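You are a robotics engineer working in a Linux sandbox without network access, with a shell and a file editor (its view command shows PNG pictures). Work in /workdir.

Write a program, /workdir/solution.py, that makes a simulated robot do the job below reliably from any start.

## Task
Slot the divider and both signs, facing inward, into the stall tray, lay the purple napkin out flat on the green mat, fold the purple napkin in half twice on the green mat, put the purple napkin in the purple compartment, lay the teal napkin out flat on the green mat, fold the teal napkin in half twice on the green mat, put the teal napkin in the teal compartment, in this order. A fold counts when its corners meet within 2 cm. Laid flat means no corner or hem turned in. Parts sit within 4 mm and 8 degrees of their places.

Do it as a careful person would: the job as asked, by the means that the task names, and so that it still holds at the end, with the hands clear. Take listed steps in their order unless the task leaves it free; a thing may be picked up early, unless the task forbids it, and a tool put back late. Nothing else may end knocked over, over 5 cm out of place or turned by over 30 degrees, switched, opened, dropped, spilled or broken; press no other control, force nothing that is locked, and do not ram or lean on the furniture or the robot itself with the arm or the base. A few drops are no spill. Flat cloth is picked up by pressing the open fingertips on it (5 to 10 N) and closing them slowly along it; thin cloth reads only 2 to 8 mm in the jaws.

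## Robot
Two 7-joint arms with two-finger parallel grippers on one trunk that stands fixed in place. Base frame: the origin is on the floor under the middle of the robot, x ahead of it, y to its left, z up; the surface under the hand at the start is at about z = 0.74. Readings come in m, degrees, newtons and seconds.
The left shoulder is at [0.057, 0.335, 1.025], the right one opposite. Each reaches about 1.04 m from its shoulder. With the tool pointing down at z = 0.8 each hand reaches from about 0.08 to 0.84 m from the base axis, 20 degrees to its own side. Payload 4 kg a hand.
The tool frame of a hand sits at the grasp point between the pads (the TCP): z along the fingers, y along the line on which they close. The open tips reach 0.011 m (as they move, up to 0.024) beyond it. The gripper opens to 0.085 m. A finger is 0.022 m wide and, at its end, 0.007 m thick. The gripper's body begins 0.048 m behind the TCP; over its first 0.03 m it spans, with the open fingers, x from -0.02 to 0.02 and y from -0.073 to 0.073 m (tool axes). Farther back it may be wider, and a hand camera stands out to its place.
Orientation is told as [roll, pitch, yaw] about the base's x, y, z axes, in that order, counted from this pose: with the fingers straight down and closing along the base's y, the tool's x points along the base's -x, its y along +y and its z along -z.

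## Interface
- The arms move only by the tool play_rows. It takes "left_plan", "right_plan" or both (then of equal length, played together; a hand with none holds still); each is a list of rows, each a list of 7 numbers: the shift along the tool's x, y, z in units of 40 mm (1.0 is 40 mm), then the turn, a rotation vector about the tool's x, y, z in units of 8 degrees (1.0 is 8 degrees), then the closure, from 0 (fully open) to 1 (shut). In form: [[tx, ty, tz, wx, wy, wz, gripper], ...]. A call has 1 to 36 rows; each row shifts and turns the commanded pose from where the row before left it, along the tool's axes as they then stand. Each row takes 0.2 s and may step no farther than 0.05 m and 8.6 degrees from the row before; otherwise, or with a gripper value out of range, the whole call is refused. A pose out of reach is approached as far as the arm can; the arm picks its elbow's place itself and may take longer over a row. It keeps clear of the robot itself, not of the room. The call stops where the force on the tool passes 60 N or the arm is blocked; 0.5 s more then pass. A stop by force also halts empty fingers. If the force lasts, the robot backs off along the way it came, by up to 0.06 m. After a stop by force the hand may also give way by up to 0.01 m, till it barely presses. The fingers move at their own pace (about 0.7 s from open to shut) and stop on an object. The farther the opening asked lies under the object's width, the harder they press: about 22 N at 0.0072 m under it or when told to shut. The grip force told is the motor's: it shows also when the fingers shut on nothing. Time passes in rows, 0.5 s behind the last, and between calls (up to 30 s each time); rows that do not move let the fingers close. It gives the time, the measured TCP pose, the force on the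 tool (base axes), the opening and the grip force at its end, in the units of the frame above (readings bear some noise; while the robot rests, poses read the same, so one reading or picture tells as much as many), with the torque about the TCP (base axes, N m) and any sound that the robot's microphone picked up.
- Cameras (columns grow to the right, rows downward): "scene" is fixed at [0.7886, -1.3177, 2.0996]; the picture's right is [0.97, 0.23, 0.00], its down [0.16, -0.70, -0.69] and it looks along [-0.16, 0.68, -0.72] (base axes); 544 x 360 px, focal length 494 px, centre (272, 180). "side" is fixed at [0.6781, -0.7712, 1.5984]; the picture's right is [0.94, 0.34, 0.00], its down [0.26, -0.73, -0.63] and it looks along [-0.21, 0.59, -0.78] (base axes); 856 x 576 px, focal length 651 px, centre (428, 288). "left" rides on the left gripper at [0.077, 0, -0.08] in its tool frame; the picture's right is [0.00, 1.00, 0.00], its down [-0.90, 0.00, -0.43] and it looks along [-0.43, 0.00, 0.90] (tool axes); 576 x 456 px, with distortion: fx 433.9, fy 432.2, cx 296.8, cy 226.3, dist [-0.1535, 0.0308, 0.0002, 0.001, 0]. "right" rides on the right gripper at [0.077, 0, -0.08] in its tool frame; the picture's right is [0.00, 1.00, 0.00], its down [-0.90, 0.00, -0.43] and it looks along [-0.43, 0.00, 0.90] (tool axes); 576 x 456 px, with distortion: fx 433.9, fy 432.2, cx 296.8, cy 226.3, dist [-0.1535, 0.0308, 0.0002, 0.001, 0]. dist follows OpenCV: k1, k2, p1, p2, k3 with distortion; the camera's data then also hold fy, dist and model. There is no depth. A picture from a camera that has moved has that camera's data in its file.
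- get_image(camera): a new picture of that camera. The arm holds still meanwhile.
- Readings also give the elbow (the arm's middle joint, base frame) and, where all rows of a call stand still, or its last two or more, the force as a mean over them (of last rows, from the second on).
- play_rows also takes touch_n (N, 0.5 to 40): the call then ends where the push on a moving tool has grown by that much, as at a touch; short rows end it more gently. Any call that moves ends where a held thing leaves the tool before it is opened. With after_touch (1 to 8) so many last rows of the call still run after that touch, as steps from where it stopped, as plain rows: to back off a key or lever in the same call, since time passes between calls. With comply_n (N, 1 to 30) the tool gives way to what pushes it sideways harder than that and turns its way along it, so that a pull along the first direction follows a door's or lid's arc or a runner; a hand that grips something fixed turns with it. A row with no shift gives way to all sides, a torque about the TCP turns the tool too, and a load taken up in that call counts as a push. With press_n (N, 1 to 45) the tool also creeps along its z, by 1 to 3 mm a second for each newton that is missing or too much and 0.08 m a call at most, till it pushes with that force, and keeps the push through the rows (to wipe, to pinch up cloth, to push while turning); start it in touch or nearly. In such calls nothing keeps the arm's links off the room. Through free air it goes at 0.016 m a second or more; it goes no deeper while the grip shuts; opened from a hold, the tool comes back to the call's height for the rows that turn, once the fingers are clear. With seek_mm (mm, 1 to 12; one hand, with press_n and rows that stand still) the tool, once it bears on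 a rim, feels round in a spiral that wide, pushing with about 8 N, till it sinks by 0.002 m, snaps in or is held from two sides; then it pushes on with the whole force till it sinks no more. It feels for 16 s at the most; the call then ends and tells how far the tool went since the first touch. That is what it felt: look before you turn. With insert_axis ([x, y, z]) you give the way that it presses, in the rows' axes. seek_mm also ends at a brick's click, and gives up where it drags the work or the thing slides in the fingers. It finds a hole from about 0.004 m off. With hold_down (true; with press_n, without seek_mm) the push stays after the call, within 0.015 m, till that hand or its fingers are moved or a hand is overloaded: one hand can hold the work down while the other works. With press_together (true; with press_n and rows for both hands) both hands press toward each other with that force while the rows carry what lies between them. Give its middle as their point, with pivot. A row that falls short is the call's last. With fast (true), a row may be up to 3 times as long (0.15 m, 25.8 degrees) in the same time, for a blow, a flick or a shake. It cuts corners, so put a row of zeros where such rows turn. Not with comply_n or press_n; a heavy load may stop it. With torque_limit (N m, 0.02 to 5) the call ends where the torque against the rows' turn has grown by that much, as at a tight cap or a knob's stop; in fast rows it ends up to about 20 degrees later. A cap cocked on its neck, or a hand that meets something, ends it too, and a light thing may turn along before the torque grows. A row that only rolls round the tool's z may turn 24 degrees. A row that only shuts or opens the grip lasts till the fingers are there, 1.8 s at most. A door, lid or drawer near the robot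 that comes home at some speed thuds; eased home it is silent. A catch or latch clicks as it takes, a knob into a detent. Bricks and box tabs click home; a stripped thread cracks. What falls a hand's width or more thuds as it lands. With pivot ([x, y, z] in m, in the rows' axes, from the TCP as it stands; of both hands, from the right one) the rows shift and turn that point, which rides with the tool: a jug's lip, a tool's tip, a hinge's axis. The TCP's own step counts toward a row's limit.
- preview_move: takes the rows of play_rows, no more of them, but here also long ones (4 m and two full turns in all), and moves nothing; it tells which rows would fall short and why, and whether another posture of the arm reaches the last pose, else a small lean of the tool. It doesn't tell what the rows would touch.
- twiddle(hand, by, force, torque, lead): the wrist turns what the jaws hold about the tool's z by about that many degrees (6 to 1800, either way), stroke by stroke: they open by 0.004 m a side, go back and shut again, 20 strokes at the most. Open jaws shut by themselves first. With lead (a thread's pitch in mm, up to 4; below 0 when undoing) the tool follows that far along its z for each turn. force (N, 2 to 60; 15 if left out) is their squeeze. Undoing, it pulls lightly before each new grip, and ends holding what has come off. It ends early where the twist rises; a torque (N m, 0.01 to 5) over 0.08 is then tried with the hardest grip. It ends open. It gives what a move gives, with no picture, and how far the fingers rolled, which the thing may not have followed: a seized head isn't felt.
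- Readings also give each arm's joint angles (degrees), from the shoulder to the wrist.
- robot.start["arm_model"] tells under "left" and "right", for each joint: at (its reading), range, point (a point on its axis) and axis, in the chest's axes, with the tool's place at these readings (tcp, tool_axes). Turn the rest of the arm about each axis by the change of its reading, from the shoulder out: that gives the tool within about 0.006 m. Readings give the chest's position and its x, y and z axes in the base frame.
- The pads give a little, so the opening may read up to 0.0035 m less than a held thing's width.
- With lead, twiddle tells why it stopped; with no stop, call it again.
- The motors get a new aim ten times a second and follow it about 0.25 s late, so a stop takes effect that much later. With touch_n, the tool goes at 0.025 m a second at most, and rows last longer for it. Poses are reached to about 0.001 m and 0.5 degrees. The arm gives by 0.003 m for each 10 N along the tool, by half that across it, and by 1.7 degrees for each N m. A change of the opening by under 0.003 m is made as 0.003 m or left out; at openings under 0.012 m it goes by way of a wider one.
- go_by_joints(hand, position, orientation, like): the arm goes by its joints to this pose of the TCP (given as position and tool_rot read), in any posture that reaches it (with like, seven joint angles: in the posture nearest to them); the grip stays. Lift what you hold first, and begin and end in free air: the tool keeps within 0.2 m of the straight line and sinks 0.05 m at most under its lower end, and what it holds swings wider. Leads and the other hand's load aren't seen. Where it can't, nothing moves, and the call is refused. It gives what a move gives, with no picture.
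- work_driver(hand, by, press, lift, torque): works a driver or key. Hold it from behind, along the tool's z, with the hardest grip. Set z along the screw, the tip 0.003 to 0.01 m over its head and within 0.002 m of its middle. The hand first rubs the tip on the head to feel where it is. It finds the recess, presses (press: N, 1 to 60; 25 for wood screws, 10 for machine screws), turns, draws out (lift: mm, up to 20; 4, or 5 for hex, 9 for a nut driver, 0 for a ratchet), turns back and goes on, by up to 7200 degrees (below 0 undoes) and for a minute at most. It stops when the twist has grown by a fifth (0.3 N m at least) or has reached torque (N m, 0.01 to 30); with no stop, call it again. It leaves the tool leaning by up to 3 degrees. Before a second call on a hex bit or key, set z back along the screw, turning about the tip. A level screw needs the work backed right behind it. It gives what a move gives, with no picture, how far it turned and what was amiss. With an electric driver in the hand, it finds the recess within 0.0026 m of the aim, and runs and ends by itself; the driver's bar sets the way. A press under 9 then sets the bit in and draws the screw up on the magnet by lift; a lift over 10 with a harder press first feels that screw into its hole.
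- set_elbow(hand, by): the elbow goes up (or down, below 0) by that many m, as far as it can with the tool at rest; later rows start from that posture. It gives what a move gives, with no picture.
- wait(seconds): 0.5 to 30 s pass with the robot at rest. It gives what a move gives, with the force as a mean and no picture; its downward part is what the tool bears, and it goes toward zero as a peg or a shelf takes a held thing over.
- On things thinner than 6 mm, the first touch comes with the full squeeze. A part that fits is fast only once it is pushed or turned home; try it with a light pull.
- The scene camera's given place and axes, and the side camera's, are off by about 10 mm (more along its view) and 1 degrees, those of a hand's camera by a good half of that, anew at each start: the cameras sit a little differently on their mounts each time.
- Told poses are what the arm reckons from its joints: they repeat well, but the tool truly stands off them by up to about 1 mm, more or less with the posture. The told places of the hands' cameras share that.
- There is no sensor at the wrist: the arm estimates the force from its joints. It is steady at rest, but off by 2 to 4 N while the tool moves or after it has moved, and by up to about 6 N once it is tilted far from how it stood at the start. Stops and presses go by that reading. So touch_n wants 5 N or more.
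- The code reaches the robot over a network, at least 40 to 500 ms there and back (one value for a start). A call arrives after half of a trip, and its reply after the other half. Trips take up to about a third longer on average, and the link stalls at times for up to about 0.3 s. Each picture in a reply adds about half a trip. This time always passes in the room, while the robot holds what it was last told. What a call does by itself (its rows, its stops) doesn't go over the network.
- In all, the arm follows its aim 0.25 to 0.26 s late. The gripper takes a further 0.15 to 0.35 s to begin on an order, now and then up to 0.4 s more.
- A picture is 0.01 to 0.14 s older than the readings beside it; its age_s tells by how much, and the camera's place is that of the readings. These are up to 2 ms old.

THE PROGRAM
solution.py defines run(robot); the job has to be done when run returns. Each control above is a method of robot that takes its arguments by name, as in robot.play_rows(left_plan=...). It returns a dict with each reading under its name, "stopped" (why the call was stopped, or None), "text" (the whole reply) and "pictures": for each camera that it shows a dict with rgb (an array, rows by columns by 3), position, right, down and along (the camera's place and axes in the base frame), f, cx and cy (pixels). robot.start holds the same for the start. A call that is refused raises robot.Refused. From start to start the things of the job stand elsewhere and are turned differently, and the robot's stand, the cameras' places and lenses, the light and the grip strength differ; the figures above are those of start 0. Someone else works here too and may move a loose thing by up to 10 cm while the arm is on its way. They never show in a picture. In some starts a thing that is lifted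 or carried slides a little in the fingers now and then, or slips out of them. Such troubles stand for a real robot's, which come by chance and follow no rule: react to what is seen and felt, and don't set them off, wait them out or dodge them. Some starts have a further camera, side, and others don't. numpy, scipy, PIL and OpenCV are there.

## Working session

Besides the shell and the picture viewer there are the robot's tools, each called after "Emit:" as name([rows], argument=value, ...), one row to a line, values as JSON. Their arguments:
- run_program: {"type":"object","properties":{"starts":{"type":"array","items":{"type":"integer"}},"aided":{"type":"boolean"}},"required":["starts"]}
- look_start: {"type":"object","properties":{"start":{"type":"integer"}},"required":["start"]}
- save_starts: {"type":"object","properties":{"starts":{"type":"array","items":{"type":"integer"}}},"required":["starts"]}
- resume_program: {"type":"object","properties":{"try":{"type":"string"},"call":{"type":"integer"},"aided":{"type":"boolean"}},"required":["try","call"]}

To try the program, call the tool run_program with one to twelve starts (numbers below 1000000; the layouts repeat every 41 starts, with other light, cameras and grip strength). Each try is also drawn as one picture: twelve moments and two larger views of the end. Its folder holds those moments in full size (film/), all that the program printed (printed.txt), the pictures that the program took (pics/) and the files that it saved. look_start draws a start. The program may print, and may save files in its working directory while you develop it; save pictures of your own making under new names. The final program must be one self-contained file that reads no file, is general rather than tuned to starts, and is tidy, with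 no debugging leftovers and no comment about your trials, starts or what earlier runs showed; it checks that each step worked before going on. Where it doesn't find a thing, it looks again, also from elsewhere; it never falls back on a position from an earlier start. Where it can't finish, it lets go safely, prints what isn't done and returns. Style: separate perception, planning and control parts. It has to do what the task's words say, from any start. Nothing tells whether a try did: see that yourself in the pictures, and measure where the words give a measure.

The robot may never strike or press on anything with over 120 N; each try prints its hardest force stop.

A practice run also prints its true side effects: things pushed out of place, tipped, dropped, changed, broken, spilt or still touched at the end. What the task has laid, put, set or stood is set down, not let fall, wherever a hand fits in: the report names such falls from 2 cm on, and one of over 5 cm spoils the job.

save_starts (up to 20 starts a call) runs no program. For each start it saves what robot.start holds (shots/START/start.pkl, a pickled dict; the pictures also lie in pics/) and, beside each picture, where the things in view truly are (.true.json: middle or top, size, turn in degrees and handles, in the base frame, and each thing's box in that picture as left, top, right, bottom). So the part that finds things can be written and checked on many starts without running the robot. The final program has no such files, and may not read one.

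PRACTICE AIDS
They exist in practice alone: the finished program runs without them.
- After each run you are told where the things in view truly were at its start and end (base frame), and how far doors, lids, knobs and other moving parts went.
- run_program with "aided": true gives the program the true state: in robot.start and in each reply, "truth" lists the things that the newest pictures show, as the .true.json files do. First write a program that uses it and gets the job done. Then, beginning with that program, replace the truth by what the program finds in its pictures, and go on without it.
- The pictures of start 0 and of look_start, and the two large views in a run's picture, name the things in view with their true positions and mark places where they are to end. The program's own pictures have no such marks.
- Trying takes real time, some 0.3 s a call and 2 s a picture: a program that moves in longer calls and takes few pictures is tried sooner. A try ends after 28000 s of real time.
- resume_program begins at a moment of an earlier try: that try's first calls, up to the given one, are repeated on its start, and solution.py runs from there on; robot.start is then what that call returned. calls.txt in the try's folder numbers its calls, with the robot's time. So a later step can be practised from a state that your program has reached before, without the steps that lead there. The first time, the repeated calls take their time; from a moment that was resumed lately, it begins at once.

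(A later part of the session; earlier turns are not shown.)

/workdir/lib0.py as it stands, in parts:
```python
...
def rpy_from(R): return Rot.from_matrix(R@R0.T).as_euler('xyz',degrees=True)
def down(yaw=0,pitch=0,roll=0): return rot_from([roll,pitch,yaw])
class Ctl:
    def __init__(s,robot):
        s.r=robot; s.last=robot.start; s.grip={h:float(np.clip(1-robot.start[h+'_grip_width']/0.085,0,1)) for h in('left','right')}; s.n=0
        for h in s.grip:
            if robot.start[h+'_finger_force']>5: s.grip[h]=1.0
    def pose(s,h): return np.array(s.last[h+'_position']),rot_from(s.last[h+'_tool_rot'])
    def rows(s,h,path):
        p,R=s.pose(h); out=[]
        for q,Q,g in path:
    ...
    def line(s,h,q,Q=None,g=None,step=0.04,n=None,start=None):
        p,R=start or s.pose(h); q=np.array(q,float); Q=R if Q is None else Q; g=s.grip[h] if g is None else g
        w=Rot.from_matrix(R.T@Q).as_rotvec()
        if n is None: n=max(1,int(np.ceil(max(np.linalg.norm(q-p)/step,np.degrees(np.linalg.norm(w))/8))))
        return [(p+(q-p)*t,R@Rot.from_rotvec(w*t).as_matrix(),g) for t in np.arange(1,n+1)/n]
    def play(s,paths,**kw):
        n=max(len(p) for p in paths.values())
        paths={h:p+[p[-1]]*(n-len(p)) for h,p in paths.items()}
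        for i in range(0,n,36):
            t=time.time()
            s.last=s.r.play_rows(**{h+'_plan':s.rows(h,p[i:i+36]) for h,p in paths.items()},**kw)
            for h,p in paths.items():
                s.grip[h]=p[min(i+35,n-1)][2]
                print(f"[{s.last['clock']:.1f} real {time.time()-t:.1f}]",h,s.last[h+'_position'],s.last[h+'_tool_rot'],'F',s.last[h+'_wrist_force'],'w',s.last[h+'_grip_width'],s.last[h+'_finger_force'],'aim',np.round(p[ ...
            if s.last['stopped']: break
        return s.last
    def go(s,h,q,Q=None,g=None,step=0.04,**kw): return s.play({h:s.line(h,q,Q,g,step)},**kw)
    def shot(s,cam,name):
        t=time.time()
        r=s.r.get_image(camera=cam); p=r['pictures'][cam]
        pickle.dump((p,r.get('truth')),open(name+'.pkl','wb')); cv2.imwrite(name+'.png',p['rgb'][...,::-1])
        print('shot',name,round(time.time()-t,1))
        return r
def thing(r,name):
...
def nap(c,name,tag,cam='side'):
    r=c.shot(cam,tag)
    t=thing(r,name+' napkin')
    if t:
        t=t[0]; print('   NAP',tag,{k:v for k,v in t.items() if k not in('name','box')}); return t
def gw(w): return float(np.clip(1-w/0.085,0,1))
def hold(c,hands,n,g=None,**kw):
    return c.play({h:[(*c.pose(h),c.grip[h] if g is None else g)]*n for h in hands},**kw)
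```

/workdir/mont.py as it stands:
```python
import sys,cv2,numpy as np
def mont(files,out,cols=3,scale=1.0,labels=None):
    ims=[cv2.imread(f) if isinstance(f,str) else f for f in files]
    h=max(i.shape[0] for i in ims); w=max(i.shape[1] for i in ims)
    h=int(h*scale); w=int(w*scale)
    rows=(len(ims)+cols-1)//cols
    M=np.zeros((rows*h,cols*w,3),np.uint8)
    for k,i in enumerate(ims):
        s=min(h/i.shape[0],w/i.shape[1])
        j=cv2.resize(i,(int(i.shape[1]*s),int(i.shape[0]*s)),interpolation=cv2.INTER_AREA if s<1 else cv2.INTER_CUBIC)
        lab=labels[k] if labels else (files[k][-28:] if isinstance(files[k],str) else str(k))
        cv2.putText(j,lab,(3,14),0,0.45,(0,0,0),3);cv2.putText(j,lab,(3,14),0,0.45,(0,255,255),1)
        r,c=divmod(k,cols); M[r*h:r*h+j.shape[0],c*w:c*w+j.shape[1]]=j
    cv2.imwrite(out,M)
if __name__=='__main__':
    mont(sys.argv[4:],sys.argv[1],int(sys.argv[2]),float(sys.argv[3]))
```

View /workdir/v/a.jpg

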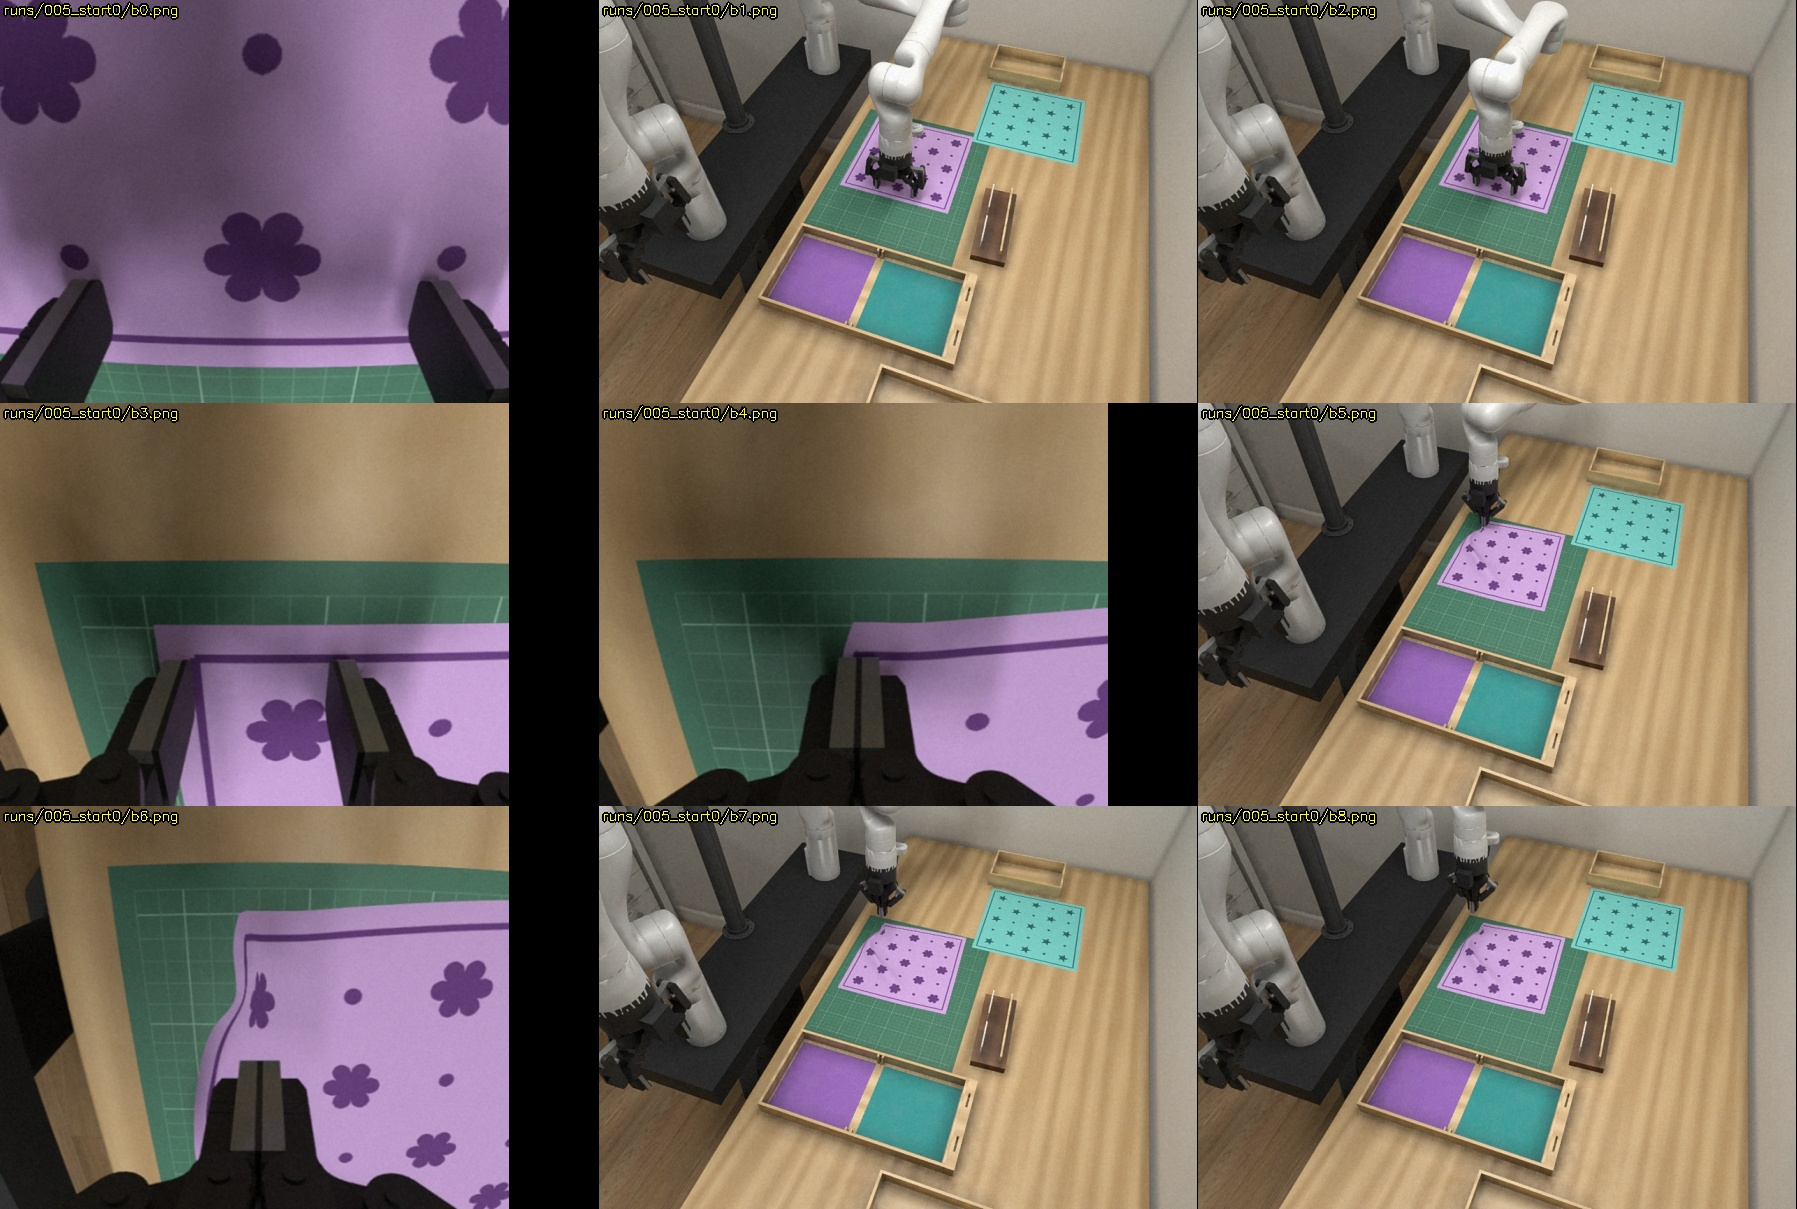

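```bash
cd /workdir; python3 - <<'E'
s=open('lib0.py').read()
s=s.replace("""s.last['stopped'])
            if s.last['stopped']: break""","""(s.last['stopped'] or '')[:50],'q',np.round(s.last[h+'_joint angles']).astype(int).tolist())
            for l in s.last['text'].split('\\n'):
                if not l.startswith(('left_','right_','clock','chest','left joints','right joints','stopped in row')): print('     TXT',l)
            if s.last['stopped']: break""")
s+='''
def pinch(c,spec,w=0.085,f=7,n=12):
    hs=list(spec)
    zt=0.752+0.0125*(1-(w/0.085)**3)
    c.play({h:c.line(h,[*spec[h][0][:2],0.83],spec[h][1],gw(w)) for h in hs})
    c.play({h:c.line(h,[*spec[h][0][:2],zt+0.008]) for h in hs})
    c.play({h:[(*c.pose(h),c.grip[h])]*6 for h in hs},press_n=f)
    c.play({h:[(*c.pose(h),g) for g in np.linspace(c.grip[h],1,n)]+[(*c.pose(h),1)]*2 for h in hs},press_n=f)
def rel(c,hs,d,step=0.01,g=None,**kw):
    c.play({h:c.line(h,c.pose(h)[0]+d,g=g,step=step) for h in hs},**kw)
'''
open('lib0.py','w').write(s)
E
cat > ex3.py <<'E'
def run(robot):
    c=Ctl(robot)
    h='left'
    c.play({'left':c.line('left',[0.42,0.175,0.775],down(-90)),'right':c.line('right',[0.25,-0.55,1.05])})
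    c.go(h,[0.42,0.175,0.80])
    c.go(h,[0.45,-0.15,0.80])
    c.go(h,[0.45,-0.15,0.90])
    k=0
    for q,yaw,w in [([0.42,0.165],-90,0.085),([0.42,0.42],-90,0.06),([0.72,0.17],0,0.085),([0.60,0.29],-90,0.06)]:
        pinch(c,{h:(q,down(yaw))},w)
        c.shot('left',f'c{k}a')
        rel(c,[h],[0,0,0.05])
        c.shot('left',f'c{k}b'); nap(c,'purple' if k<2 else 'teal',f'c{k}c')
        rel(c,[h],[0,0,-0.045])
        rel(c,[h],[0,0,0],g=gw(w)); rel(c,[h],[0,0,0.1],step=0.03)
        nap(c,'purple' if k<2 else 'teal',f'c{k}d')
        k+=1
E
cat lib0.py ex3.py > solution.py
```

```text
(no output)
```

Emit:
run_program(starts=[0], aided=true)

```text
start 0: the program ran to its end; ended at 73 s after 52 calls; force stops 0; side effects: none; picture: runs/006_start0/film.png
truly, at the start (base frame, m): plywood divider middle [0.717, -0.116, 0.767], turned -87.0 degrees; stall sign middle [0.671, -0.07, 0.776], turned -87.0 degrees; stall sign middle [0.675, -0.166, 0.776], turned -87.0 degrees; purple napkin middle [0.42, 0.29, 0.74], its own corners [[0.28, 0.43, 0.74], [0.28, 0.15, 0.74], [0.56, 0.15, 0.74], [0.56, 0.43, 0.74]], 100% lying open; green mat top [0.45, -0.035, 0.74], turned -90.0 degrees; purple compartment top [0.38, -0.37, 0.745], turned -90.0 degrees; teal napkin middle [0.72, 0.29, 0.74], its own corners [[0.58, 0.43, 0.74], [0.58, 0.15, 0.74], [0.86, 0.15, 0.74], [0.86, 0.43, 0.74]], 100% lying open; teal compartment top [0.571, -0.37, 0.745], turned -90.0 degrees; stall tray middle [0.485, -0.37, 0.757], turned -90.0 degrees
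truly, at the end (base frame, m): plywood divider middle [0.717, -0.116, 0.767], turned -87.0 degrees; stall sign middle [0.671, -0.07, 0.776], turned -87.0 degrees; stall sign middle [0.675, -0.166, 0.776], turned -87.0 degrees; purple napkin middle [0.419, 0.272, 0.743], its own corners [[0.283, 0.401, 0.74], [0.34, 0.127, 0.74], [0.503, 0.12, 0.74], [0.557, 0.395, 0.74]], 83% lying open; green mat top [0.45, -0.035, 0.74], turned -90.0 degrees; purple compartment top [0.38, -0.37, 0.745], turned -90.0 degrees; teal napkin middle [0.701, 0.261, 0.743], its own corners [[0.554, 0.373, 0.74], [0.568, 0.151, 0.74], [0.834, 0.122, 0.74], [0.827, 0.402, 0.74]], 87% lying open; teal compartment top [0.571, -0.37, 0.745], turned -90.0 degrees; sign block middle [0.695, -0.117, 0.75], turned -87.0 degrees; stall tray middle [0.485, -0.37, 0.757], turned -90.0 degrees
5 real 1.1] left [0.7215, 0.1703, 0.8696] [0.2, 0.1, -0.1] F [0.4, 1.5, 0.2] w 0.0853 0.1 aim [0.7217 0.1698 0.8696]  q [-1, 77, -87, 35, 80, 99, 145]
shot c2d 0.8
   NAP c2d {'centre': [0.72, 0.261, 0.74], 'corners': [[0.577, 0.395, 0.74], [0.594, 0.116, 0.74], [0.853, 0.122, 0.74], [0.857, 0.402, 0.74]], 'top_z': 0.74, 'own_corners': [[0.577, 0.395, 0.74], [0.594, 0.116, 0.74], [0.853, 0.122, 0.74], [0.857, 0.402, 0.74]], 'lies_open': 0.97}
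[57.5 real 1.4] left [0.6634, 0.2273, 0.8505] [0.0, -0.3, -43.2] F [-0.9, 0.9, 0.9] w 0.0605 0.1 aim [0.6  0.29 0.83]  q [-16, 83, -102, 63, 89, 103, 175]
     TXT left hand out of reach, approached as far as the arm can: row 6 (row 6: joint 7 at its end (1 is at the shoulder); short by 0.003 m and 2.0 degrees)
[58.8 real 1.3] left [0.5998, 0.2904, 0.7685] [0.1, -0.3, -43.1] F [0.4, 1.3, 0.8] w 0.0605 0.1 aim [0.6    0.29   0.7681]  q [-30, 89, -96, 84, 89, 95, 168]
[60.6 real 3.2] left [0.6001, 0.2906, 0.7597] [0.2, -0.2, -43.1] F [-1.2, 2.1, 6.0] w 0.0609 0.7 aim [0.5998 0.2904 0.7685]  q [-29, 89, -95, 84, 90, 95, 168]
[66.3 real 14.5] left [0.6005, 0.2909, 0.7652] [0.3, -0.5, -43.0] F [0.1, 3.0, 7.2] w 0.0017 21.8 aim [0.6001 0.2906 0.7597]  q [-30, 88, -95, 85, 89, 94, 168]
shot c3a 1.3
[68.2 real 8.3] left [0.6002, 0.2902, 0.8116] [0.1, -0.4, -43.0] F [-0.1, 2.5, 0.2] w 0.0017 22.0 aim [0.6005 0.2909 0.8152]  q [-29, 84, -97, 83, 86, 98, 168]
shot c3b 1.1
shot c3c 1.3
   NAP c3c {'centre': [0.696, 0.257, 0.754], 'corners': [[0.539, 0.354, 0.764], [0.574, 0.157, 0.74], [0.836, 0.125, 0.74], [0.808, 0.403, 0.74]], 'top_z': 0.809, 'own_corners': [[0.539, 0.354, 0.764], [0.574, 0.157, 0.74], [0.836, 0.125, 0.74], [0.808, 0.403, 0.74]], 'lies_open': 0.8}
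[70.0 real 8.4] left [0.5999, 0.2901, 0.7666] [0.1, -0.4, -43.0] F [0.6, 1.7, 0.5] w 0.0017 21.7 aim [0.6002 0.2902 0.7666]  q [-30, 88, -95, 85, 89, 94, 168]
[71.5 real 3.9] left [0.5998, 0.2901, 0.7668] [0.1, -0.4, -43.0] F [0.6, 1.6, 0.6] w 0.0605 0.1 aim [0.5999 0.2901 0.7666]  q [-30, 88, -95, 85, 89, 94, 168]
[72.9 real 3.4] left [0.6004, 0.2895, 0.8669] [0.2, -0.4, -43.1] F [2.3, 2.9, -0.1] w 0.0605 0.2 aim [0.5998 0.2901 0.8668]  q [-28, 80, -100, 80, 82, 101, 170]
shot c3d 1.0
   NAP c3d {'centre': [0.701, 0.261, 0.743], 'corners': [[0.554, 0.373, 0.74], [0.568, 0.151, 0.74], [0.834, 0.122, 0.74], [0.827, 0.402, 0.74]], 'top_z': 0.766, 'own_corners': [[0.554, 0.373, 0.74], [0.568, 0.151, 0.74], [0.834, 0.122, 0.74], [0.827, 0.402, 0.74]], 'lies_open': 0.87}
```

```bash
cd /workdir; d=$(ls -d runs/* | tail -1); grep -v ^shot $d/printed.txt | cut -c1-260; python3 mont.py v/a.jpg 4 0.56 $d/c??.png
```

```text
[3.1 real 1.9] left [0.4207, 0.1756, 0.7751] [-0.1, -0.2, -89.9] F [0.0, 2.6, 1.2] w 0.0853 0.1 aim [0.42  0.175 0.775]  q [-21, 84, -94, 115, 83, 91, 175]
[3.1 real 1.9] right [0.2502, -0.5498, 1.0497] [-0.1, -0.1, -0.1] F [-0.5, -0.7, 0.5] w 0.0853 0.1 aim [ 0.25 -0.55  1.05]  q [-32, -2, 17, 108, 1, 74, -132]
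[3.9 real 0.5] left [0.4199, 0.1747, 0.8007] [0.0, -0.1, -89.8] F [0.2, 1.6, -0.9] w 0.0853 0.2 aim [0.42  0.175 0.8  ]  q [-20, 83, -97, 114, 80, 94, 175]
[6.2 real 1.5] left [0.4432, -0.0885, 0.7983] [0.1, 0.2, -89.4] F [-0.3, 3.5, 1.7] w 0.0853 0.0 aim [ 0.45 -0.15  0.8 ]  q [17, 86, -97, 77, 88, 98, 175]
     TXT left hand out of reach, approached as far as the arm can: row 8 (row 8: joint 7 at its end (1 is at the shoulder); short by 0.026 m and 1.0 degrees)
[7.0 real 0.8] left [0.444, -0.0921, 0.806] [0.0, 0.1, -88.9] F [-1.0, 2.2, 0.7] w 0.0853 0.0 aim [ 0.45 -0.15  0.9 ]  q [18, 87, -100, 76, 90, 101, 175]
     TXT left hand out of reach, approached as far as the arm can: row 1 (row 1: joint 7 at its end (1 is at the shoulder); short by 0.031 m and 0.0 degrees)
[9.1 real 1.3] left [0.4205, 0.1652, 0.8303] [0.1, 0.0, -90.2] F [0.5, 0.7, 0.8] w 0.0853 0.1 aim [0.42  0.165 0.83 ]  q [-18, 85, -105, 112, 79, 102, 174]
[10.1 real 1.0] left [0.4197, 0.1649, 0.76] [0.0, 0.1, -90.1] F [0.4, 1.8, 1.1] w 0.0853 0.0 aim [0.42  0.165 0.76 ]  q [-18, 92, -98, 115, 88, 98, 174]
[11.8 real 3.8] left [0.4203, 0.1652, 0.7519] [0.1, 0.1, -90.1] F [0.8, 1.1, 3.1] w 0.0853 0.4 aim [0.4197 0.1649 0.76  ]  q [-18, 93, -97, 115, 89, 98, 174]
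[17.6 real 23.8] left [0.4204, 0.1645, 0.765] [0.2, -0.2, -90.0] F [0.1, 2.8, 5.8] w 0.0017 22.1 aim [0.4203 0.1652 0.7519]  q [-18, 91, -98, 115, 88, 98, 174]
[19.4 real 6.9] left [0.4197, 0.165, 0.8128] [0.2, -0.1, -90.0] F [1.1, 1.7, -0.1] w 0.0017 21.9 aim [0.4204 0.1645 0.815 ]  q [-18, 86, -103, 113, 81, 100, 174]
   NAP c0c {'centre': [0.421, 0.271, 0.752], 'corners': [[0.359, 0.127, 0.74], [0.506, 0.12, 0.752], [0.558, 0.394, 0.74], [0.282, 0.395, 0.74]], 'top_z': 0.8, 'own_corners': [[0.282, 0.395, 0.74], [0.359, 0.127, 0.74], [0.506, 0.12, 0.752], [0.558, 0.394, 0.7
[21.2 real 7.1] left [0.4199, 0.1644, 0.7674] [0.2, -0.2, -90.0] F [1.8, 2.0, 0.5] w 0.0017 22.3 aim [0.4197 0.165  0.7678]  q [-18, 90, -98, 115, 87, 97, 173]
[23.1 real 6.5] left [0.4196, 0.1647, 0.7675] [0.1, 0.2, -90.1] F [1.1, 1.7, -0.6] w 0.0853 0.1 aim [0.4199 0.1644 0.7674]  q [-18, 90, -98, 115, 87, 97, 173]
[24.6 real 1.7] left [0.4197, 0.1651, 0.8674] [0.1, 0.2, -90.1] F [-1.3, 1.5, 0.0] w 0.0853 0.2 aim [0.4196 0.1647 0.8675]  q [-18, 80, -108, 110, 75, 103, 174]
   NAP c0d {'centre': [0.419, 0.272, 0.743], 'corners': [[0.34, 0.127, 0.74], [0.503, 0.12, 0.74], [0.557, 0.395, 0.74], [0.283, 0.401, 0.74]], 'top_z': 0.767, 'own_corners': [[0.283, 0.401, 0.74], [0.34, 0.127, 0.74], [0.503, 0.12, 0.74], [0.557, 0.395, 0.74]
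[25.7 real 0.7] left [0.4186, 0.2321, 0.8571] [0.0, -0.2, -90.0] F [-0.1, 1.1, -0.6] w 0.0605 0.1 aim [0.42 0.42 0.83]  q [-23, 92, -120, 115, 78, 117, 176]
     TXT left hand out of reach, approached as far as the arm can: row 2 (row 2: joint 6, 7 at its end (1 is at the shoulder); short by 0.007 m and 0.0 degrees)
[26.5 real 0.5] left [0.4171, 0.2411, 0.8529] [0.5, 0.1, -89.5] F [0.6, 0.8, -0.9] w 0.0605 0.0 aim [0.42   0.42   0.7681]  q [-24, 92, -119, 116, 79, 117, 175]
     TXT left hand out of reach, approached as far as the arm can: row 1 (row 1: joint 6, 7 at its end (1 is at the shoulder); short by 0.024 m and 0.0 degrees)
[28.2 real 1.1] left [0.4171, 0.2407, 0.8364] [0.5, 0.2, -89.5] F [0.4, 0.9, 0.4] w 0.0605 0.0 aim [0.4171 0.2411 0.8529]  q [-25, 94, -118, 117, 81, 116, 176]
[31.8 real 2.6] left [0.4157, 0.2412, 0.8106] [0.4, 0.3, -89.0] F [0.7, 1.0, 0.8] w 0.0 17.4 aim [0.4171 0.2407 0.8364]  q [-25, 96, -115, 119, 84, 115, 176]
[33.6 real 1.3] left [0.4171, 0.2407, 0.8605] [0.4, 0.2, -89.6] F [-0.1, 1.5, 0.8] w 0.0 18.5 aim [0.4157 0.2412 0.8606]  q [-24, 92, -120, 116, 78, 118, 175]
   NAP c1c {'centre': [0.419, 0.272, 0.743], 'corners': [[0.34, 0.127, 0.74], [0.503, 0.12, 0.74], [0.557, 0.395, 0.74], [0.283, 0.401, 0.74]], 'top_z': 0.767, 'own_corners': [[0.283, 0.401, 0.74], [0.34, 0.127, 0.74], [0.503, 0.12, 0.74], [0.557, 0.395, 0.74]
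[35.5 real 1.1] left [0.4158, 0.2404, 0.8149] [0.4, 0.2, -89.6] F [-0.4, 3.0, 0.4] w 0.0 18.2 aim [0.4171 0.2407 0.8155]  q [-24, 98, -117, 119, 84, 118, 176]
[37.0 real 0.8] left [0.4158, 0.2404, 0.815] [0.4, 0.2, -89.6] F [-0.4, 2.9, 0.5] w 0.0605 0.0 aim [0.4158 0.2404 0.8149]  q [-24, 98, -117, 119, 84, 118, 176]
[38.5 real 0.8] left [0.4152, 0.2403, 0.9149] [0.6, 0.2, -89.1] F [0.2, 2.1, 0.7] w 0.0605 0.1 aim [0.4158 0.2404 0.915 ]  q [-24, 84, -122, 112, 71, 117, 175]
   NAP c1d {'centre': [0.419, 0.272, 0.743], 'corners': [[0.34, 0.127, 0.74], [0.503, 0.12, 0.74], [0.557, 0.395, 0.74], [0.283, 0.401, 0.74]], 'top_z': 0.767, 'own_corners': [[0.283, 0.401, 0.74], [0.34, 0.127, 0.74], [0.503, 0.12, 0.74], [0.557, 0.395, 0.74]
[41.8 real 1.6] left [0.7205, 0.1692, 0.8285] [0.0, 0.4, -0.5] F [-0.5, 0.7, 0.1] w 0.0853 0.0 aim [0.72 0.17 0.83]  q [-2, 81, -88, 39, 82, 96, 144]
[42.7 real 0.9] left [0.7202, 0.1696, 0.7599] [0.0, 0.3, -0.6] F [1.0, 1.8, 0.5] w 0.0853 0.1 aim [0.72 0.17 0.76]  q [-4, 86, -87, 42, 85, 91, 142]
[44.5 real 2.5] left [0.7213, 0.1691, 0.7514] [0.4, 0.1, -0.5] F [0.1, 2.3, 6.3] w 0.0857 0.9 aim [0.7202 0.1696 0.7599]  q [-3, 87, -87, 42, 86, 90, 142]
[48.8 real 9.9] left [0.7222, 0.1697, 0.7652] [0.2, 0.0, -0.1] F [-1.1, 0.7, 4.1] w 0.0228 0.0 aim [0.7213 0.1691 0.7514] stopped in row 9 (left hand): the held thing left  q [-3, 86, -86, 42, 84, 91, 141]
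[50.7 real 2.0] left [0.7217, 0.1699, 0.8146] [0.2, 0.0, -0.1] F [0.0, 0.5, 0.5] w 0.0 17.8 aim [0.7222 0.1697 0.8152]  q [-3, 81, -86, 40, 82, 94, 143]
   NAP c2c {'centre': [0.72, 0.261, 0.74], 'corners': [[0.577, 0.395, 0.74], [0.594, 0.116, 0.74], [0.853, 0.122, 0.74], [0.857, 0.402, 0.74]], 'top_z': 0.74, 'own_corners': [[0.577, 0.395, 0.74], [0.594, 0.116, 0.74], [0.853, 0.122, 0.74], [0.857, 0.402, 0.74
[52.4 real 1.4] left [0.722, 0.1697, 0.7691] [0.2, 0.1, -0.1] F [-0.3, 3.2, 2.0] w 0.0 17.9 aim [0.7217 0.1699 0.7696]  q [-3, 85, -86, 42, 84, 91, 142]
[54.2 real 1.8] left [0.7217, 0.1698, 0.7696] [0.2, 0.1, -0.1] F [-0.3, 2.9, 1.8] w 0.0853 0.1 aim [0.722  0.1697 0.7691]  q [-3, 85, -86, 42, 84, 91, 142]
[55.5 real 1.1] left [0.7215, 0.1703, 0.8696] [0.2, 0.1, -0.1] F [0.4, 1.5, 0.2] w 0.0853 0.1 aim [0.7217 0.1698 0.8696]  q [-1, 77, -87, 35, 80, 99, 145]
   NAP c2d {'centre': [0.72, 0.261, 0.74], 'corners': [[0.577, 0.395, 0.74], [0.594, 0.116, 0.74], [0.853, 0.122, 0.74], [0.857, 0.402, 0.74]], 'top_z': 0.74, 'own_corners': [[0.577, 0.395, 0.74], [0.594, 0.116, 0.74], [0.853, 0.122, 0.74], [0.857, 0.402, 0.74
[57.5 real 1.4] left [0.6634, 0.2273, 0.8505] [0.0, -0.3, -43.2] F [-0.9, 0.9, 0.9] w 0.0605 0.1 aim [0.6  0.29 0.83]  q [-16, 83, -102, 63, 89, 103, 175]
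     TXT left hand out of reach, approached as far as the arm can: row 6 (row 6: joint 7 at its end (1 is at the shoulder); short by 0.003 m and 2.0 degrees)
[58.8 real 1.3] left [0.5998, 0.2904, 0.7685] [0.1, -0.3, -43.1] F [0.4, 1.3, 0.8] w 0.0605 0.1 aim [0.6    0.29   0.7681]  q [-30, 89, -96, 84, 89, 95, 168]
[60.6 real 3.2] left [0.6001, 0.2906, 0.7597] [0.2, -0.2, -43.1] F [-1.2, 2.1, 6.0] w 0.0609 0.7 aim [0.5998 0.2904 0.7685]  q [-29, 89, -95, 84, 90, 95, 168]
[66.3 real 14.5] left [0.6005, 0.2909, 0.7652] [0.3, -0.5, -43.0] F [0.1, 3.0, 7.2] w 0.0017 21.8 aim [0.6001 0.2906 0.7597]  q [-30, 88, -95, 85, 89, 94, 168]
[68.2 real 8.3] left [0.6002, 0.2902, 0.8116] [0.1, -0.4, -43.0] F [-0.1, 2.5, 0.2] w 0.0017 22.0 aim [0.6005 0.2909 0.8152]  q [-29, 84, -97, 83, 86, 98, 168]
   NAP c3c {'centre': [0.696, 0.257, 0.754], 'corners': [[0.539, 0.354, 0.764], [0.574, 0.157, 0.74], [0.836, 0.125, 0.74], [0.808, 0.403, 0.74]], 'top_z': 0.809, 'own_corners': [[0.539, 0.354, 0.764], [0.574, 0.157, 0.74], [0.836, 0.125, 0.74], [0.808, 0.403,
[70.0 real 8.4] left [0.5999, 0.2901, 0.7666] [0.1, -0.4, -43.0] F [0.6, 1.7, 0.5] w 0.0017 21.7 aim [0.6002 0.2902 0.7666]  q [-30, 88, -95, 85, 89, 94, 168]
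[71.5 real 3.9] left [0.5998, 0.2901, 0.7668] [0.1, -0.4, -43.0] F [0.6, 1.6, 0.6] w 0.0605 0.1 aim [0.5999 0.2901 0.7666]  q [-30, 88, -95, 85, 89, 94, 168]
[72.9 real 3.4] left [0.6004, 0.2895, 0.8669] [0.2, -0.4, -43.1] F [2.3, 2.9, -0.1] w 0.0605 0.2 aim [0.5998 0.2901 0.8668]  q [-28, 80, -100, 80, 82, 101, 170]
   NAP c3d {'centre': [0.701, 0.261, 0.743], 'corners': [[0.554, 0.373, 0.74], [0.568, 0.151, 0.74], [0.834, 0.122, 0.74], [0.827, 0.402, 0.74]], 'top_z': 0.766, 'own_corners': [[0.554, 0.373, 0.74], [0.568, 0.151, 0.74], [0.834, 0.122, 0.74], [0.827, 0.402, 0
```

View /workdir/v/a.jpg

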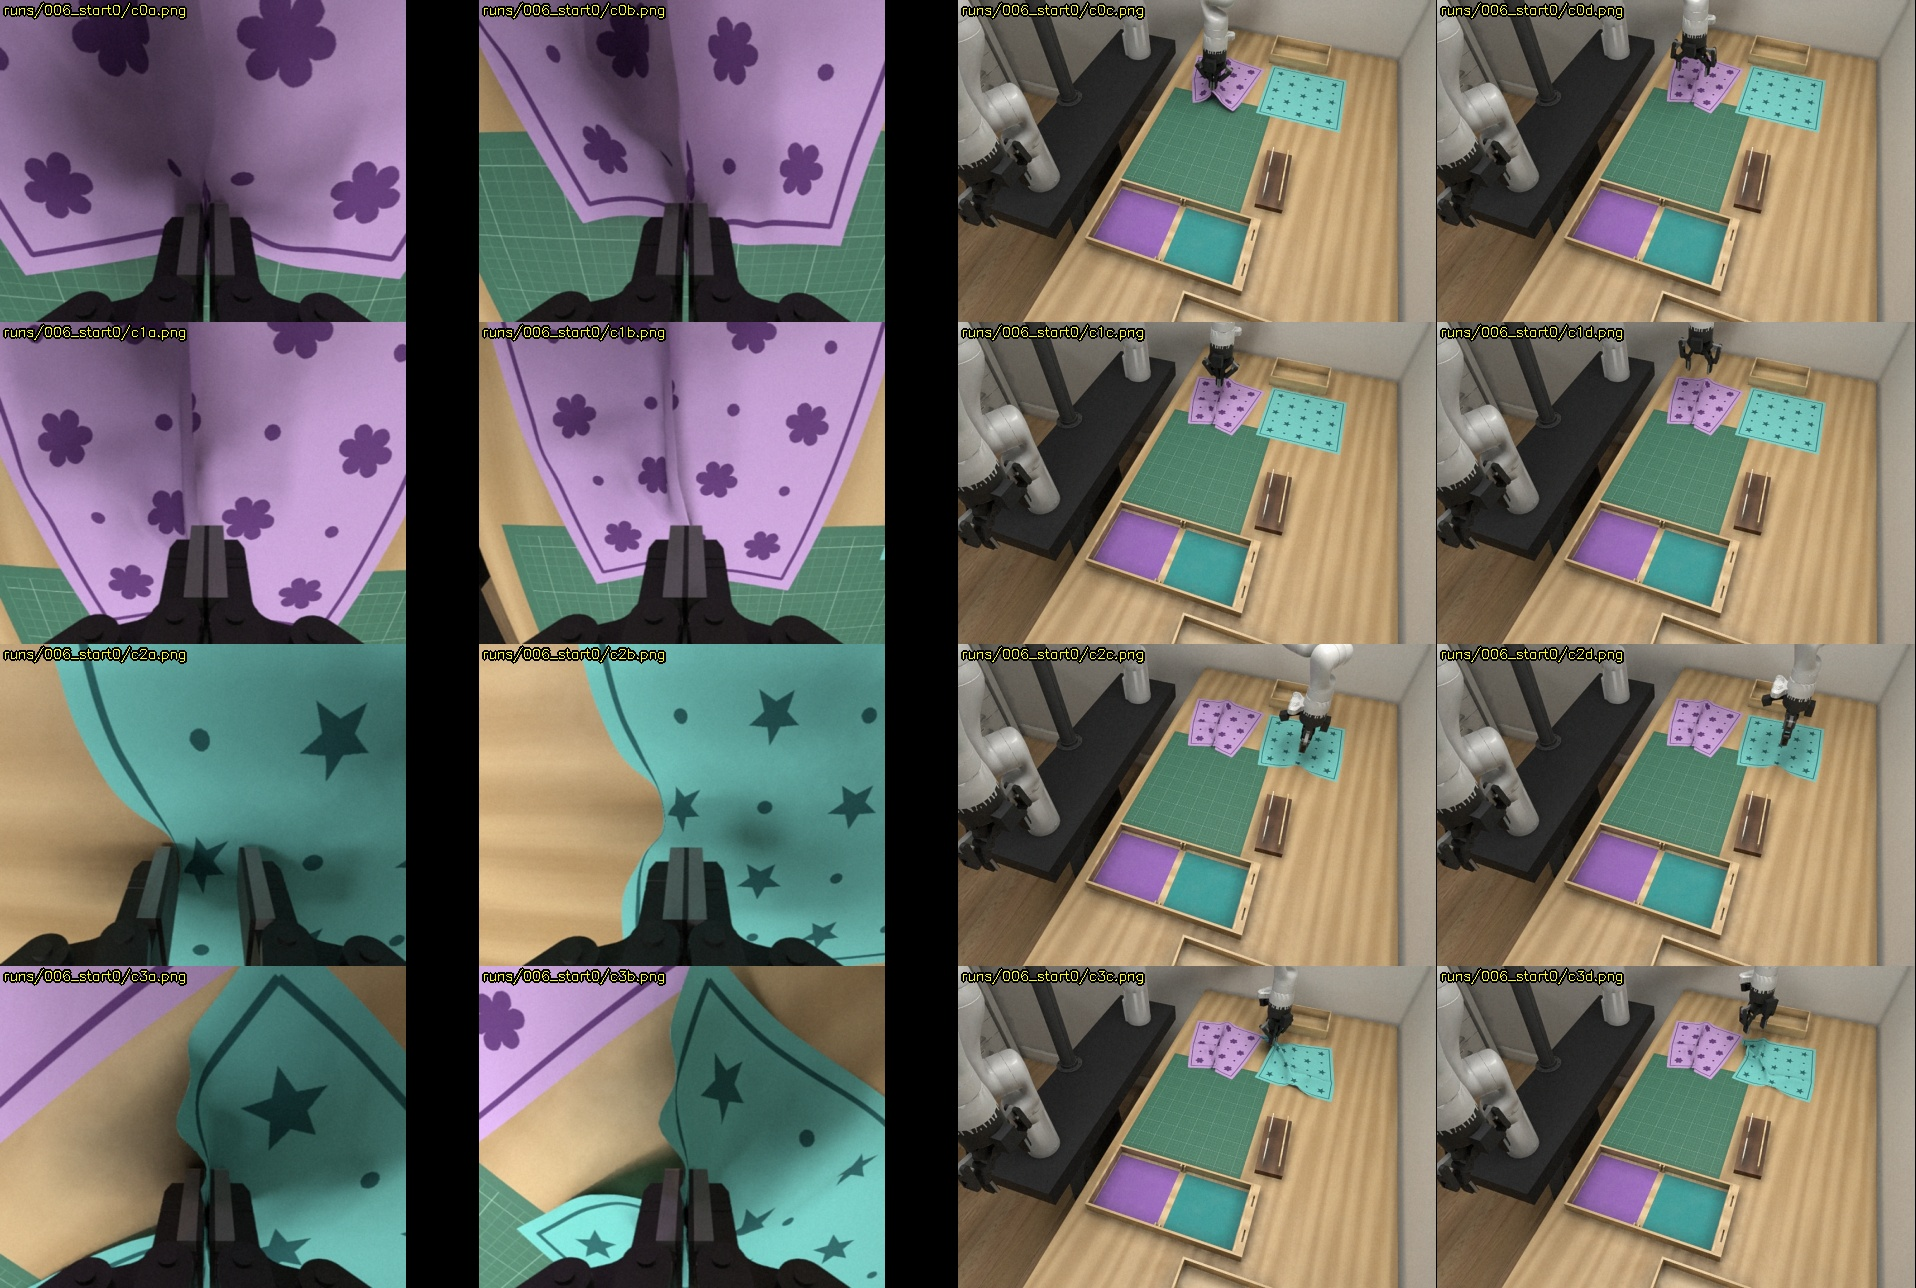

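```bash
cd /workdir; python3 - <<'E'
s=open('lib0.py').read()
a=s.index("                print(f\"[{s.last['clock']"); b=s.index("            for l in s.last['text']")
s=s[:a]+"""                L=s.last; err=np.linalg.norm(np.array(L[h+'_position'])-p[min(i+35,n-1)][0])
                if s.v or (err>0.004 and 'press_n' not in kw) or L['stopped']: print(f"[{L['clock']:.0f}]",h[0],L[h+'_position'],L[h+'_tool_rot'],'F',L[h+'_wrist_force'],'w',L[h+'_grip_width'],'err',round(err,4),(L['stopped'] or '')[:70])
"""+s[b:]
s=s.replace("s.n=0","s.n=0; s.v=False; s.kin={h:Kin(robot.start,h) for h in('left','right')} if 'arm_model' in robot.start else None")
s=s.replace("    print('shot',name,round(time.time()-t,1))\n","    pass\n")
s=s.replace("""print('   NAP',tag,{k:v for k,v in t.items() if k not in('name','box')}); return t""","""k=np.array(t['own_corners']); D=np.linalg.norm(k[:,None]-k[None],axis=2)*1000
        print('NAP',tag,' '.join('(%d,%d,%d)'%tuple(np.round(p*1000-[0,0,740])) for p in k),'top',round(t['top_z']*1000-740),'open',t['lies_open'],'d01,12,23,30,02,13',[int(D[i,j]) for i,j in[(0,1),(1,2),(2,3),(3,0),(0,2),(1,3)]]); return t""")
s=s.replace("class Ctl:",'''class Kin:
    def __init__(s,start,h):
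        m=start['arm_model'][h]; s.h=h
        s.at=np.radians(m['at']); s.lim=np.radians(m['range']); c=np.array(start['chest position'])
        s.pt=np.array(m['point'])+c; s.ax=np.array(m['axis']); s.ax/=np.linalg.norm(s.ax,axis=1)[:,None]; s.tcp=np.array(m['tcp'])+c; s.R=np.array(m['tool_axes']).T
    def fk(s,q):
        R=np.eye(3); t=np.zeros(3); P=[];A=[]
        for i in range(7):
            P.append(R@s.pt[i]+t); A.append(R@s.ax[i])
            Ri=Rot.from_rotvec(s.ax[i]*(q[i]-s.at[i])).as_matrix(); t=t+R@(s.pt[i]-Ri@s.pt[i]); R=R@Ri
        return R@s.tcp+t,R@s.R,np.array(P),np.array(A)
    def ik(s,p,R,yaw):
        sh=s.pt[1]; b=np.arctan2(p[1]-sh[1],p[0]-sh[0])
        sg=np.sign(s.ax[0][2])
        nom=np.array([sg*b,0.7,0,1.5,0,0.9,sg*(np.radians(yaw-180)-b)]); q=nom.copy()
        for it in range(100):
            x,Q,P,A=s.fk(q); e=np.r_[p-x,Rot.from_matrix(R@Q.T).as_rotvec()*0.3]
            J=np.vstack([np.cross(A,x-P).T,A.T*0.3]); Jp=J.T@np.linalg.inv(J@J.T+1e-4*np.eye(6))
            pull=np.zeros(7); pull[2]=-q[2]
            q=np.clip(q+np.clip(Jp@e+(np.eye(7)-Jp@J)@pull*(0.5 if it<80 else 0),-.3,.3),s.lim[:,0],s.lim[:,1])
        return np.degrees(q),np.linalg.norm(e)
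class Ctl:''')
s=s.replace("    def shot(s","""    def jump(s,h,p,yaw,pitch=0,roll=0):
        R=Rot.from_euler('xy',[roll,pitch],degrees=True).as_matrix()@down(yaw)
        kw={}
        if s.kin:
            q,e=s.kin[h].ik(np.array(p),R,yaw); kw['like']=[float(x) for x in q]
        s.last=s.r.go_by_joints(hand=h,position=[float(x) for x in p],orientation=[float(x) for x in rpy_from(R)],**kw)
        if s.v: print('jump',h,np.round(kw.get('like',0)),s.last[h+'_joint angles'],s.last[h+'_position'],s.last['clock'])
    def shot(s""")
s=s.replace("""press_n=f)
def rel""","""press_n=f)
    print('pinch',[(c.last[h+'_grip_width'],c.last[h+'_position'][2]) for h in hs])
def rel""")
s+='''
def tilt(ax,deg): return Rot.from_euler(ax,deg,degrees=True).as_matrix()
def tipz(w): return 0.752+0.0125*(1-(w/0.085)**3)
def slide(c,h,a,b,Ra,Rb=None,f=5):
    c.go(h,[*a,0.82],Ra,0); c.go(h,[*a,0.758]); hold(c,[h],4,press_n=f)
    c.go(h,[*b,c.pose(h)[0][2]],Rb,step=0.015,press_n=f)
    c.go(h,[*b,0.85])
def tips(c,h):
    p,R=c.pose(h); return p+R[:,2]*0.024
def curve(c,hs,keys,step=0.012,**kw):
    """keys: list of (dx,dy,z_above_table,Rtilt) of the tips from where they are now."""
    P={}
    for h in hs:
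        t0=tips(c,h); _,Rn=c.pose(h); yaw=np.degrees(np.arctan2(-Rn[1,0],-Rn[0,0])) if h not in c.yaw else c.yaw[h]
        P[h]=[(t0,Rn)]+[(np.array([t0[0]+k[0],t0[1]+k[1],0.74+k[2]]),k[3]@down(yaw)) for k in keys]
    out={h:[] for h in hs}
    for i in range(len(keys)):
        n=max(len(c.line(h,*P[h][i+1],step=step,start=P[h][i])) for h in hs)
        for h in hs: out[h]+=[(p-R[:,2]*0.024,R,g) for p,R,g in c.line(h,*P[h][i+1],n=n,start=P[h][i])]
    c.play(out,**kw)
I=np.eye(3)
'''
s=s.replace("s.v=False;","s.v=False; s.yaw={};")
open('lib0.py','w').write(s)
E
cat > ex4.py <<'E'
def run(robot):
    c=Ctl(robot); c.v=True
    c.jump('left',[0.42,0.175,0.95],270)
    c.jump('right',[0.40,-0.45,0.95],90)
    slide(c,'left',[0.42,0.175],[0.45,-0.15],down(270))
    c.v=False
    c.go('left',[0.45,0.15,0.9])
    t=nap(c,'purple','d0'); x,y,_=t['centre']
    pinch(c,{'left':([x,y+0.105],down(270)),'right':([x,y-0.105],down(90))},0.06)
    nap(c,'purple','d1'); c.shot('left','d1l')
    H=['left','right']; c.yaw={'left':270,'right':90}
    curve(c,H,[(0,0,0.08,I)]); nap(c,'purple','d2')
    curve(c,H,[(-0.05,0,0.16,I)]); nap(c,'purple','d3');c.shot('left','d3l')
    curve(c,H,[(0.03,0,0.13,tilt('y',20)),(0.07,0,0.07,tilt('y',35))]); nap(c,'purple','d4')
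    curve(c,H,[(0.06,0,0.015,tilt('y',40))]); nap(c,'purple','d5')
    rel(c,H,[0,0,0],g=gw(0.025)); nap(c,'purple','d6')
    rel(c,H,[0.05,0,0.04]);rel(c,H,[0.0,0,0.08],step=0.03); nap(c,'purple','d7'); c.shot('left','d7l'); c.shot('right','d7r')
E
cat lib0.py ex4.py > solution.py; cat > show.sh <<'E'
d=$(ls -d runs/* | tail -1); echo $d; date; cut -c1-220 $d/printed.txt | tail -${3:-60}; python3 mont.py v/a.jpg ${1:-4} ${2:-0.56} $(ls $d/*.png | grep -v film)
E
chmod +x show.sh
```

```text
(no output)
```

Emit:
run_program(starts=[0], aided=true)

```text
start 0: the program ran to its end; ended at 57 s after 31 calls; force stops 0; side effects: none; picture: runs/007_start0/film.png
truly, at the start (base frame, m): plywood divider middle [0.717, -0.116, 0.767], turned -87.0 degrees; stall sign middle [0.671, -0.07, 0.776], turned -87.0 degrees; stall sign middle [0.675, -0.166, 0.776], turned -87.0 degrees; purple napkin middle [0.42, 0.29, 0.74], its own corners [[0.28, 0.43, 0.74], [0.28, 0.15, 0.74], [0.56, 0.15, 0.74], [0.56, 0.43, 0.74]], 100% lying open; green mat top [0.45, -0.035, 0.74], turned -90.0 degrees; purple compartment top [0.38, -0.37, 0.745], turned -90.0 degrees; teal napkin middle [0.72, 0.29, 0.74], its own corners [[0.58, 0.43, 0.74], [0.58, 0.15, 0.74], [0.86, 0.15, 0.74], [0.86, 0.43, 0.74]], 100% lying open; teal compartment top [0.571, -0.37, 0.745], turned -90.0 degrees; stall tray middle [0.485, -0.37, 0.757], turned -90.0 degrees
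truly, at the end (base frame, m): plywood divider middle [0.717, -0.116, 0.767], turned -87.0 degrees; stall sign middle [0.675, -0.166, 0.776], turned -87.0 degrees; purple napkin middle [0.489, -0.035, 0.741], its own corners [[0.422, 0.104, 0.74], [0.429, -0.171, 0.74], [0.454, -0.175, 0.74], [0.451, 0.104, 0.74]], 44% lying open; green mat top [0.45, -0.035, 0.74], turned -90.0 degrees; purple compartment top [0.38, -0.37, 0.745], turned -90.0 degrees; teal napkin middle [0.72, 0.29, 0.74], its own corners [[0.58, 0.43, 0.74], [0.581, 0.15, 0.74], [0.86, 0.15, 0.74], [0.86, 0.43, 0.74]], 100% lying open; teal compartment top [0.571, -0.37, 0.745], turned -90.0 degrees; sign block middle [0.695, -0.117, 0.75], turned -87.0 degrees; stall tray middle [0.485, -0.37, 0.757], turned -90.0 degrees
jump left [  23.   17.   -0.  105.   -0.   58. -113.] [24.7, 17.3, 2.3, 104.8, -1.0, 58.0, -112.1] [0.42, 0.1753, 0.9498] 14.3
jump right [-20.  14.  -0. 110.  -0.  56. -70.] [-19.1, 13.5, 0.5, 110.2, 0.1, 56.3, -70.5] [0.3999, -0.4497, 0.9501] 18.6
[20] l [0.4201, 0.1755, 0.8194] [0.0, 0.1, -90.0] F [0.8, 2.0, 2.0] w 0.0853 err 0.0008 
[21] l [0.4204, 0.1751, 0.7589] [0.1, 0.1, -90.0] F [1.7, 2.7, 0.0] w 0.0853 err 0.001 
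[22] l [0.4201, 0.1746, 0.7521] [0.1, 0.1, -90.0] F [0.7, 3.0, 3.3] w 0.0853 err 0.0068 
[27] l [0.4508, -0.151, 0.7524] [0.1, 0.1, -90.0] F [0.2, 3.0, 6.3] w 0.0853 err 0.0013 
[28] l [0.45, -0.1496, 0.847] [0.2, 0.0, -90.0] F [0.5, 0.9, -0.7] w 0.0853 err 0.003 
NAP d0 (309,102,0) (315,-170,0) (591,-174,0) (588,106,0) top 11 open 1.0 d01,12,23,30,02,13 [272, 276, 280, 279, 394, 388]
pinch [(0.0017, 0.7655), (0.0017, 0.7655)]
NAP d1 (341,103,0) (349,-173,0) (560,-175,0) (557,105,0) top 16 open 0.79 d01,12,23,30,02,13 [276, 211, 280, 216, 353, 347]
[45] r [0.451, -0.1383, 0.8395] [0.3, 0.2, 90.1] F [0.8, -0.3, 0.5] w 0.0017 err 0.0046 
NAP d2 (382,105,0) (393,-170,0) (515,-172,0) (508,107,0) top 89 open 0.46 d01,12,23,30,02,13 [275, 122, 279, 126, 307, 299]
NAP d3 (355,100,60) (392,-167,54) (423,-172,52) (399,106,53) top 174 open 0.12 d01,12,23,30,02,13 [269, 31, 279, 44, 280, 273]
NAP d4 (418,106,0) (419,-168,0) (446,-175,0) (447,105,0) top 79 open 0.24 d01,12,23,30,02,13 [274, 27, 280, 29, 282, 274]
NAP d5 (422,104,2) (428,-170,9) (451,-176,0) (450,104,0) top 23 open 0.41 d01,12,23,30,02,13 [274, 25, 280, 28, 281, 275]
NAP d6 (422,104,0) (428,-171,0) (454,-175,0) (451,104,0) top 14 open 0.44 d01,12,23,30,02,13 [275, 26, 279, 29, 280, 275]
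[56] l [0.5447, 0.0702, 0.7728] [-39.6, -0.2, -89.6] F [-1.0, 2.1, -0.8] w 0.0248 err 0.064 
[56] r [0.5536, -0.1378, 0.7783] [40.0, 0.2, 90.1] F [-0.8, -0.6, -0.9] w 0.0248 err 0.0553 
     TXT left hand out of reach, approached as far as the arm can: row 1 (row 1: joint 6 at its end (1 is at the shoulder); short by 0.011 m and 0.0 degrees)
[57] l [0.5448, 0.0709, 0.8188] [-38.6, -0.4, -89.1] F [1.0, 3.6, -1.7] w 0.0248 err 0.034 
[57] r [0.5532, -0.1384, 0.8325] [39.9, 0.2, 90.1] F [0.0, -0.9, -2.1] w 0.0248 err 0.0258 
     TXT left hand out of reach, approached as far as the arm can: row 2 (row 2: joint 6 at its end (1 is at the shoulder); short by 0.008 m and 1.0 degrees)
NAP d7 (422,104,0) (429,-171,0) (454,-175,0) (451,104,0) top 10 open 0.44 d01,12,23,30,02,13 [275, 25, 279, 29, 280, 275]
```

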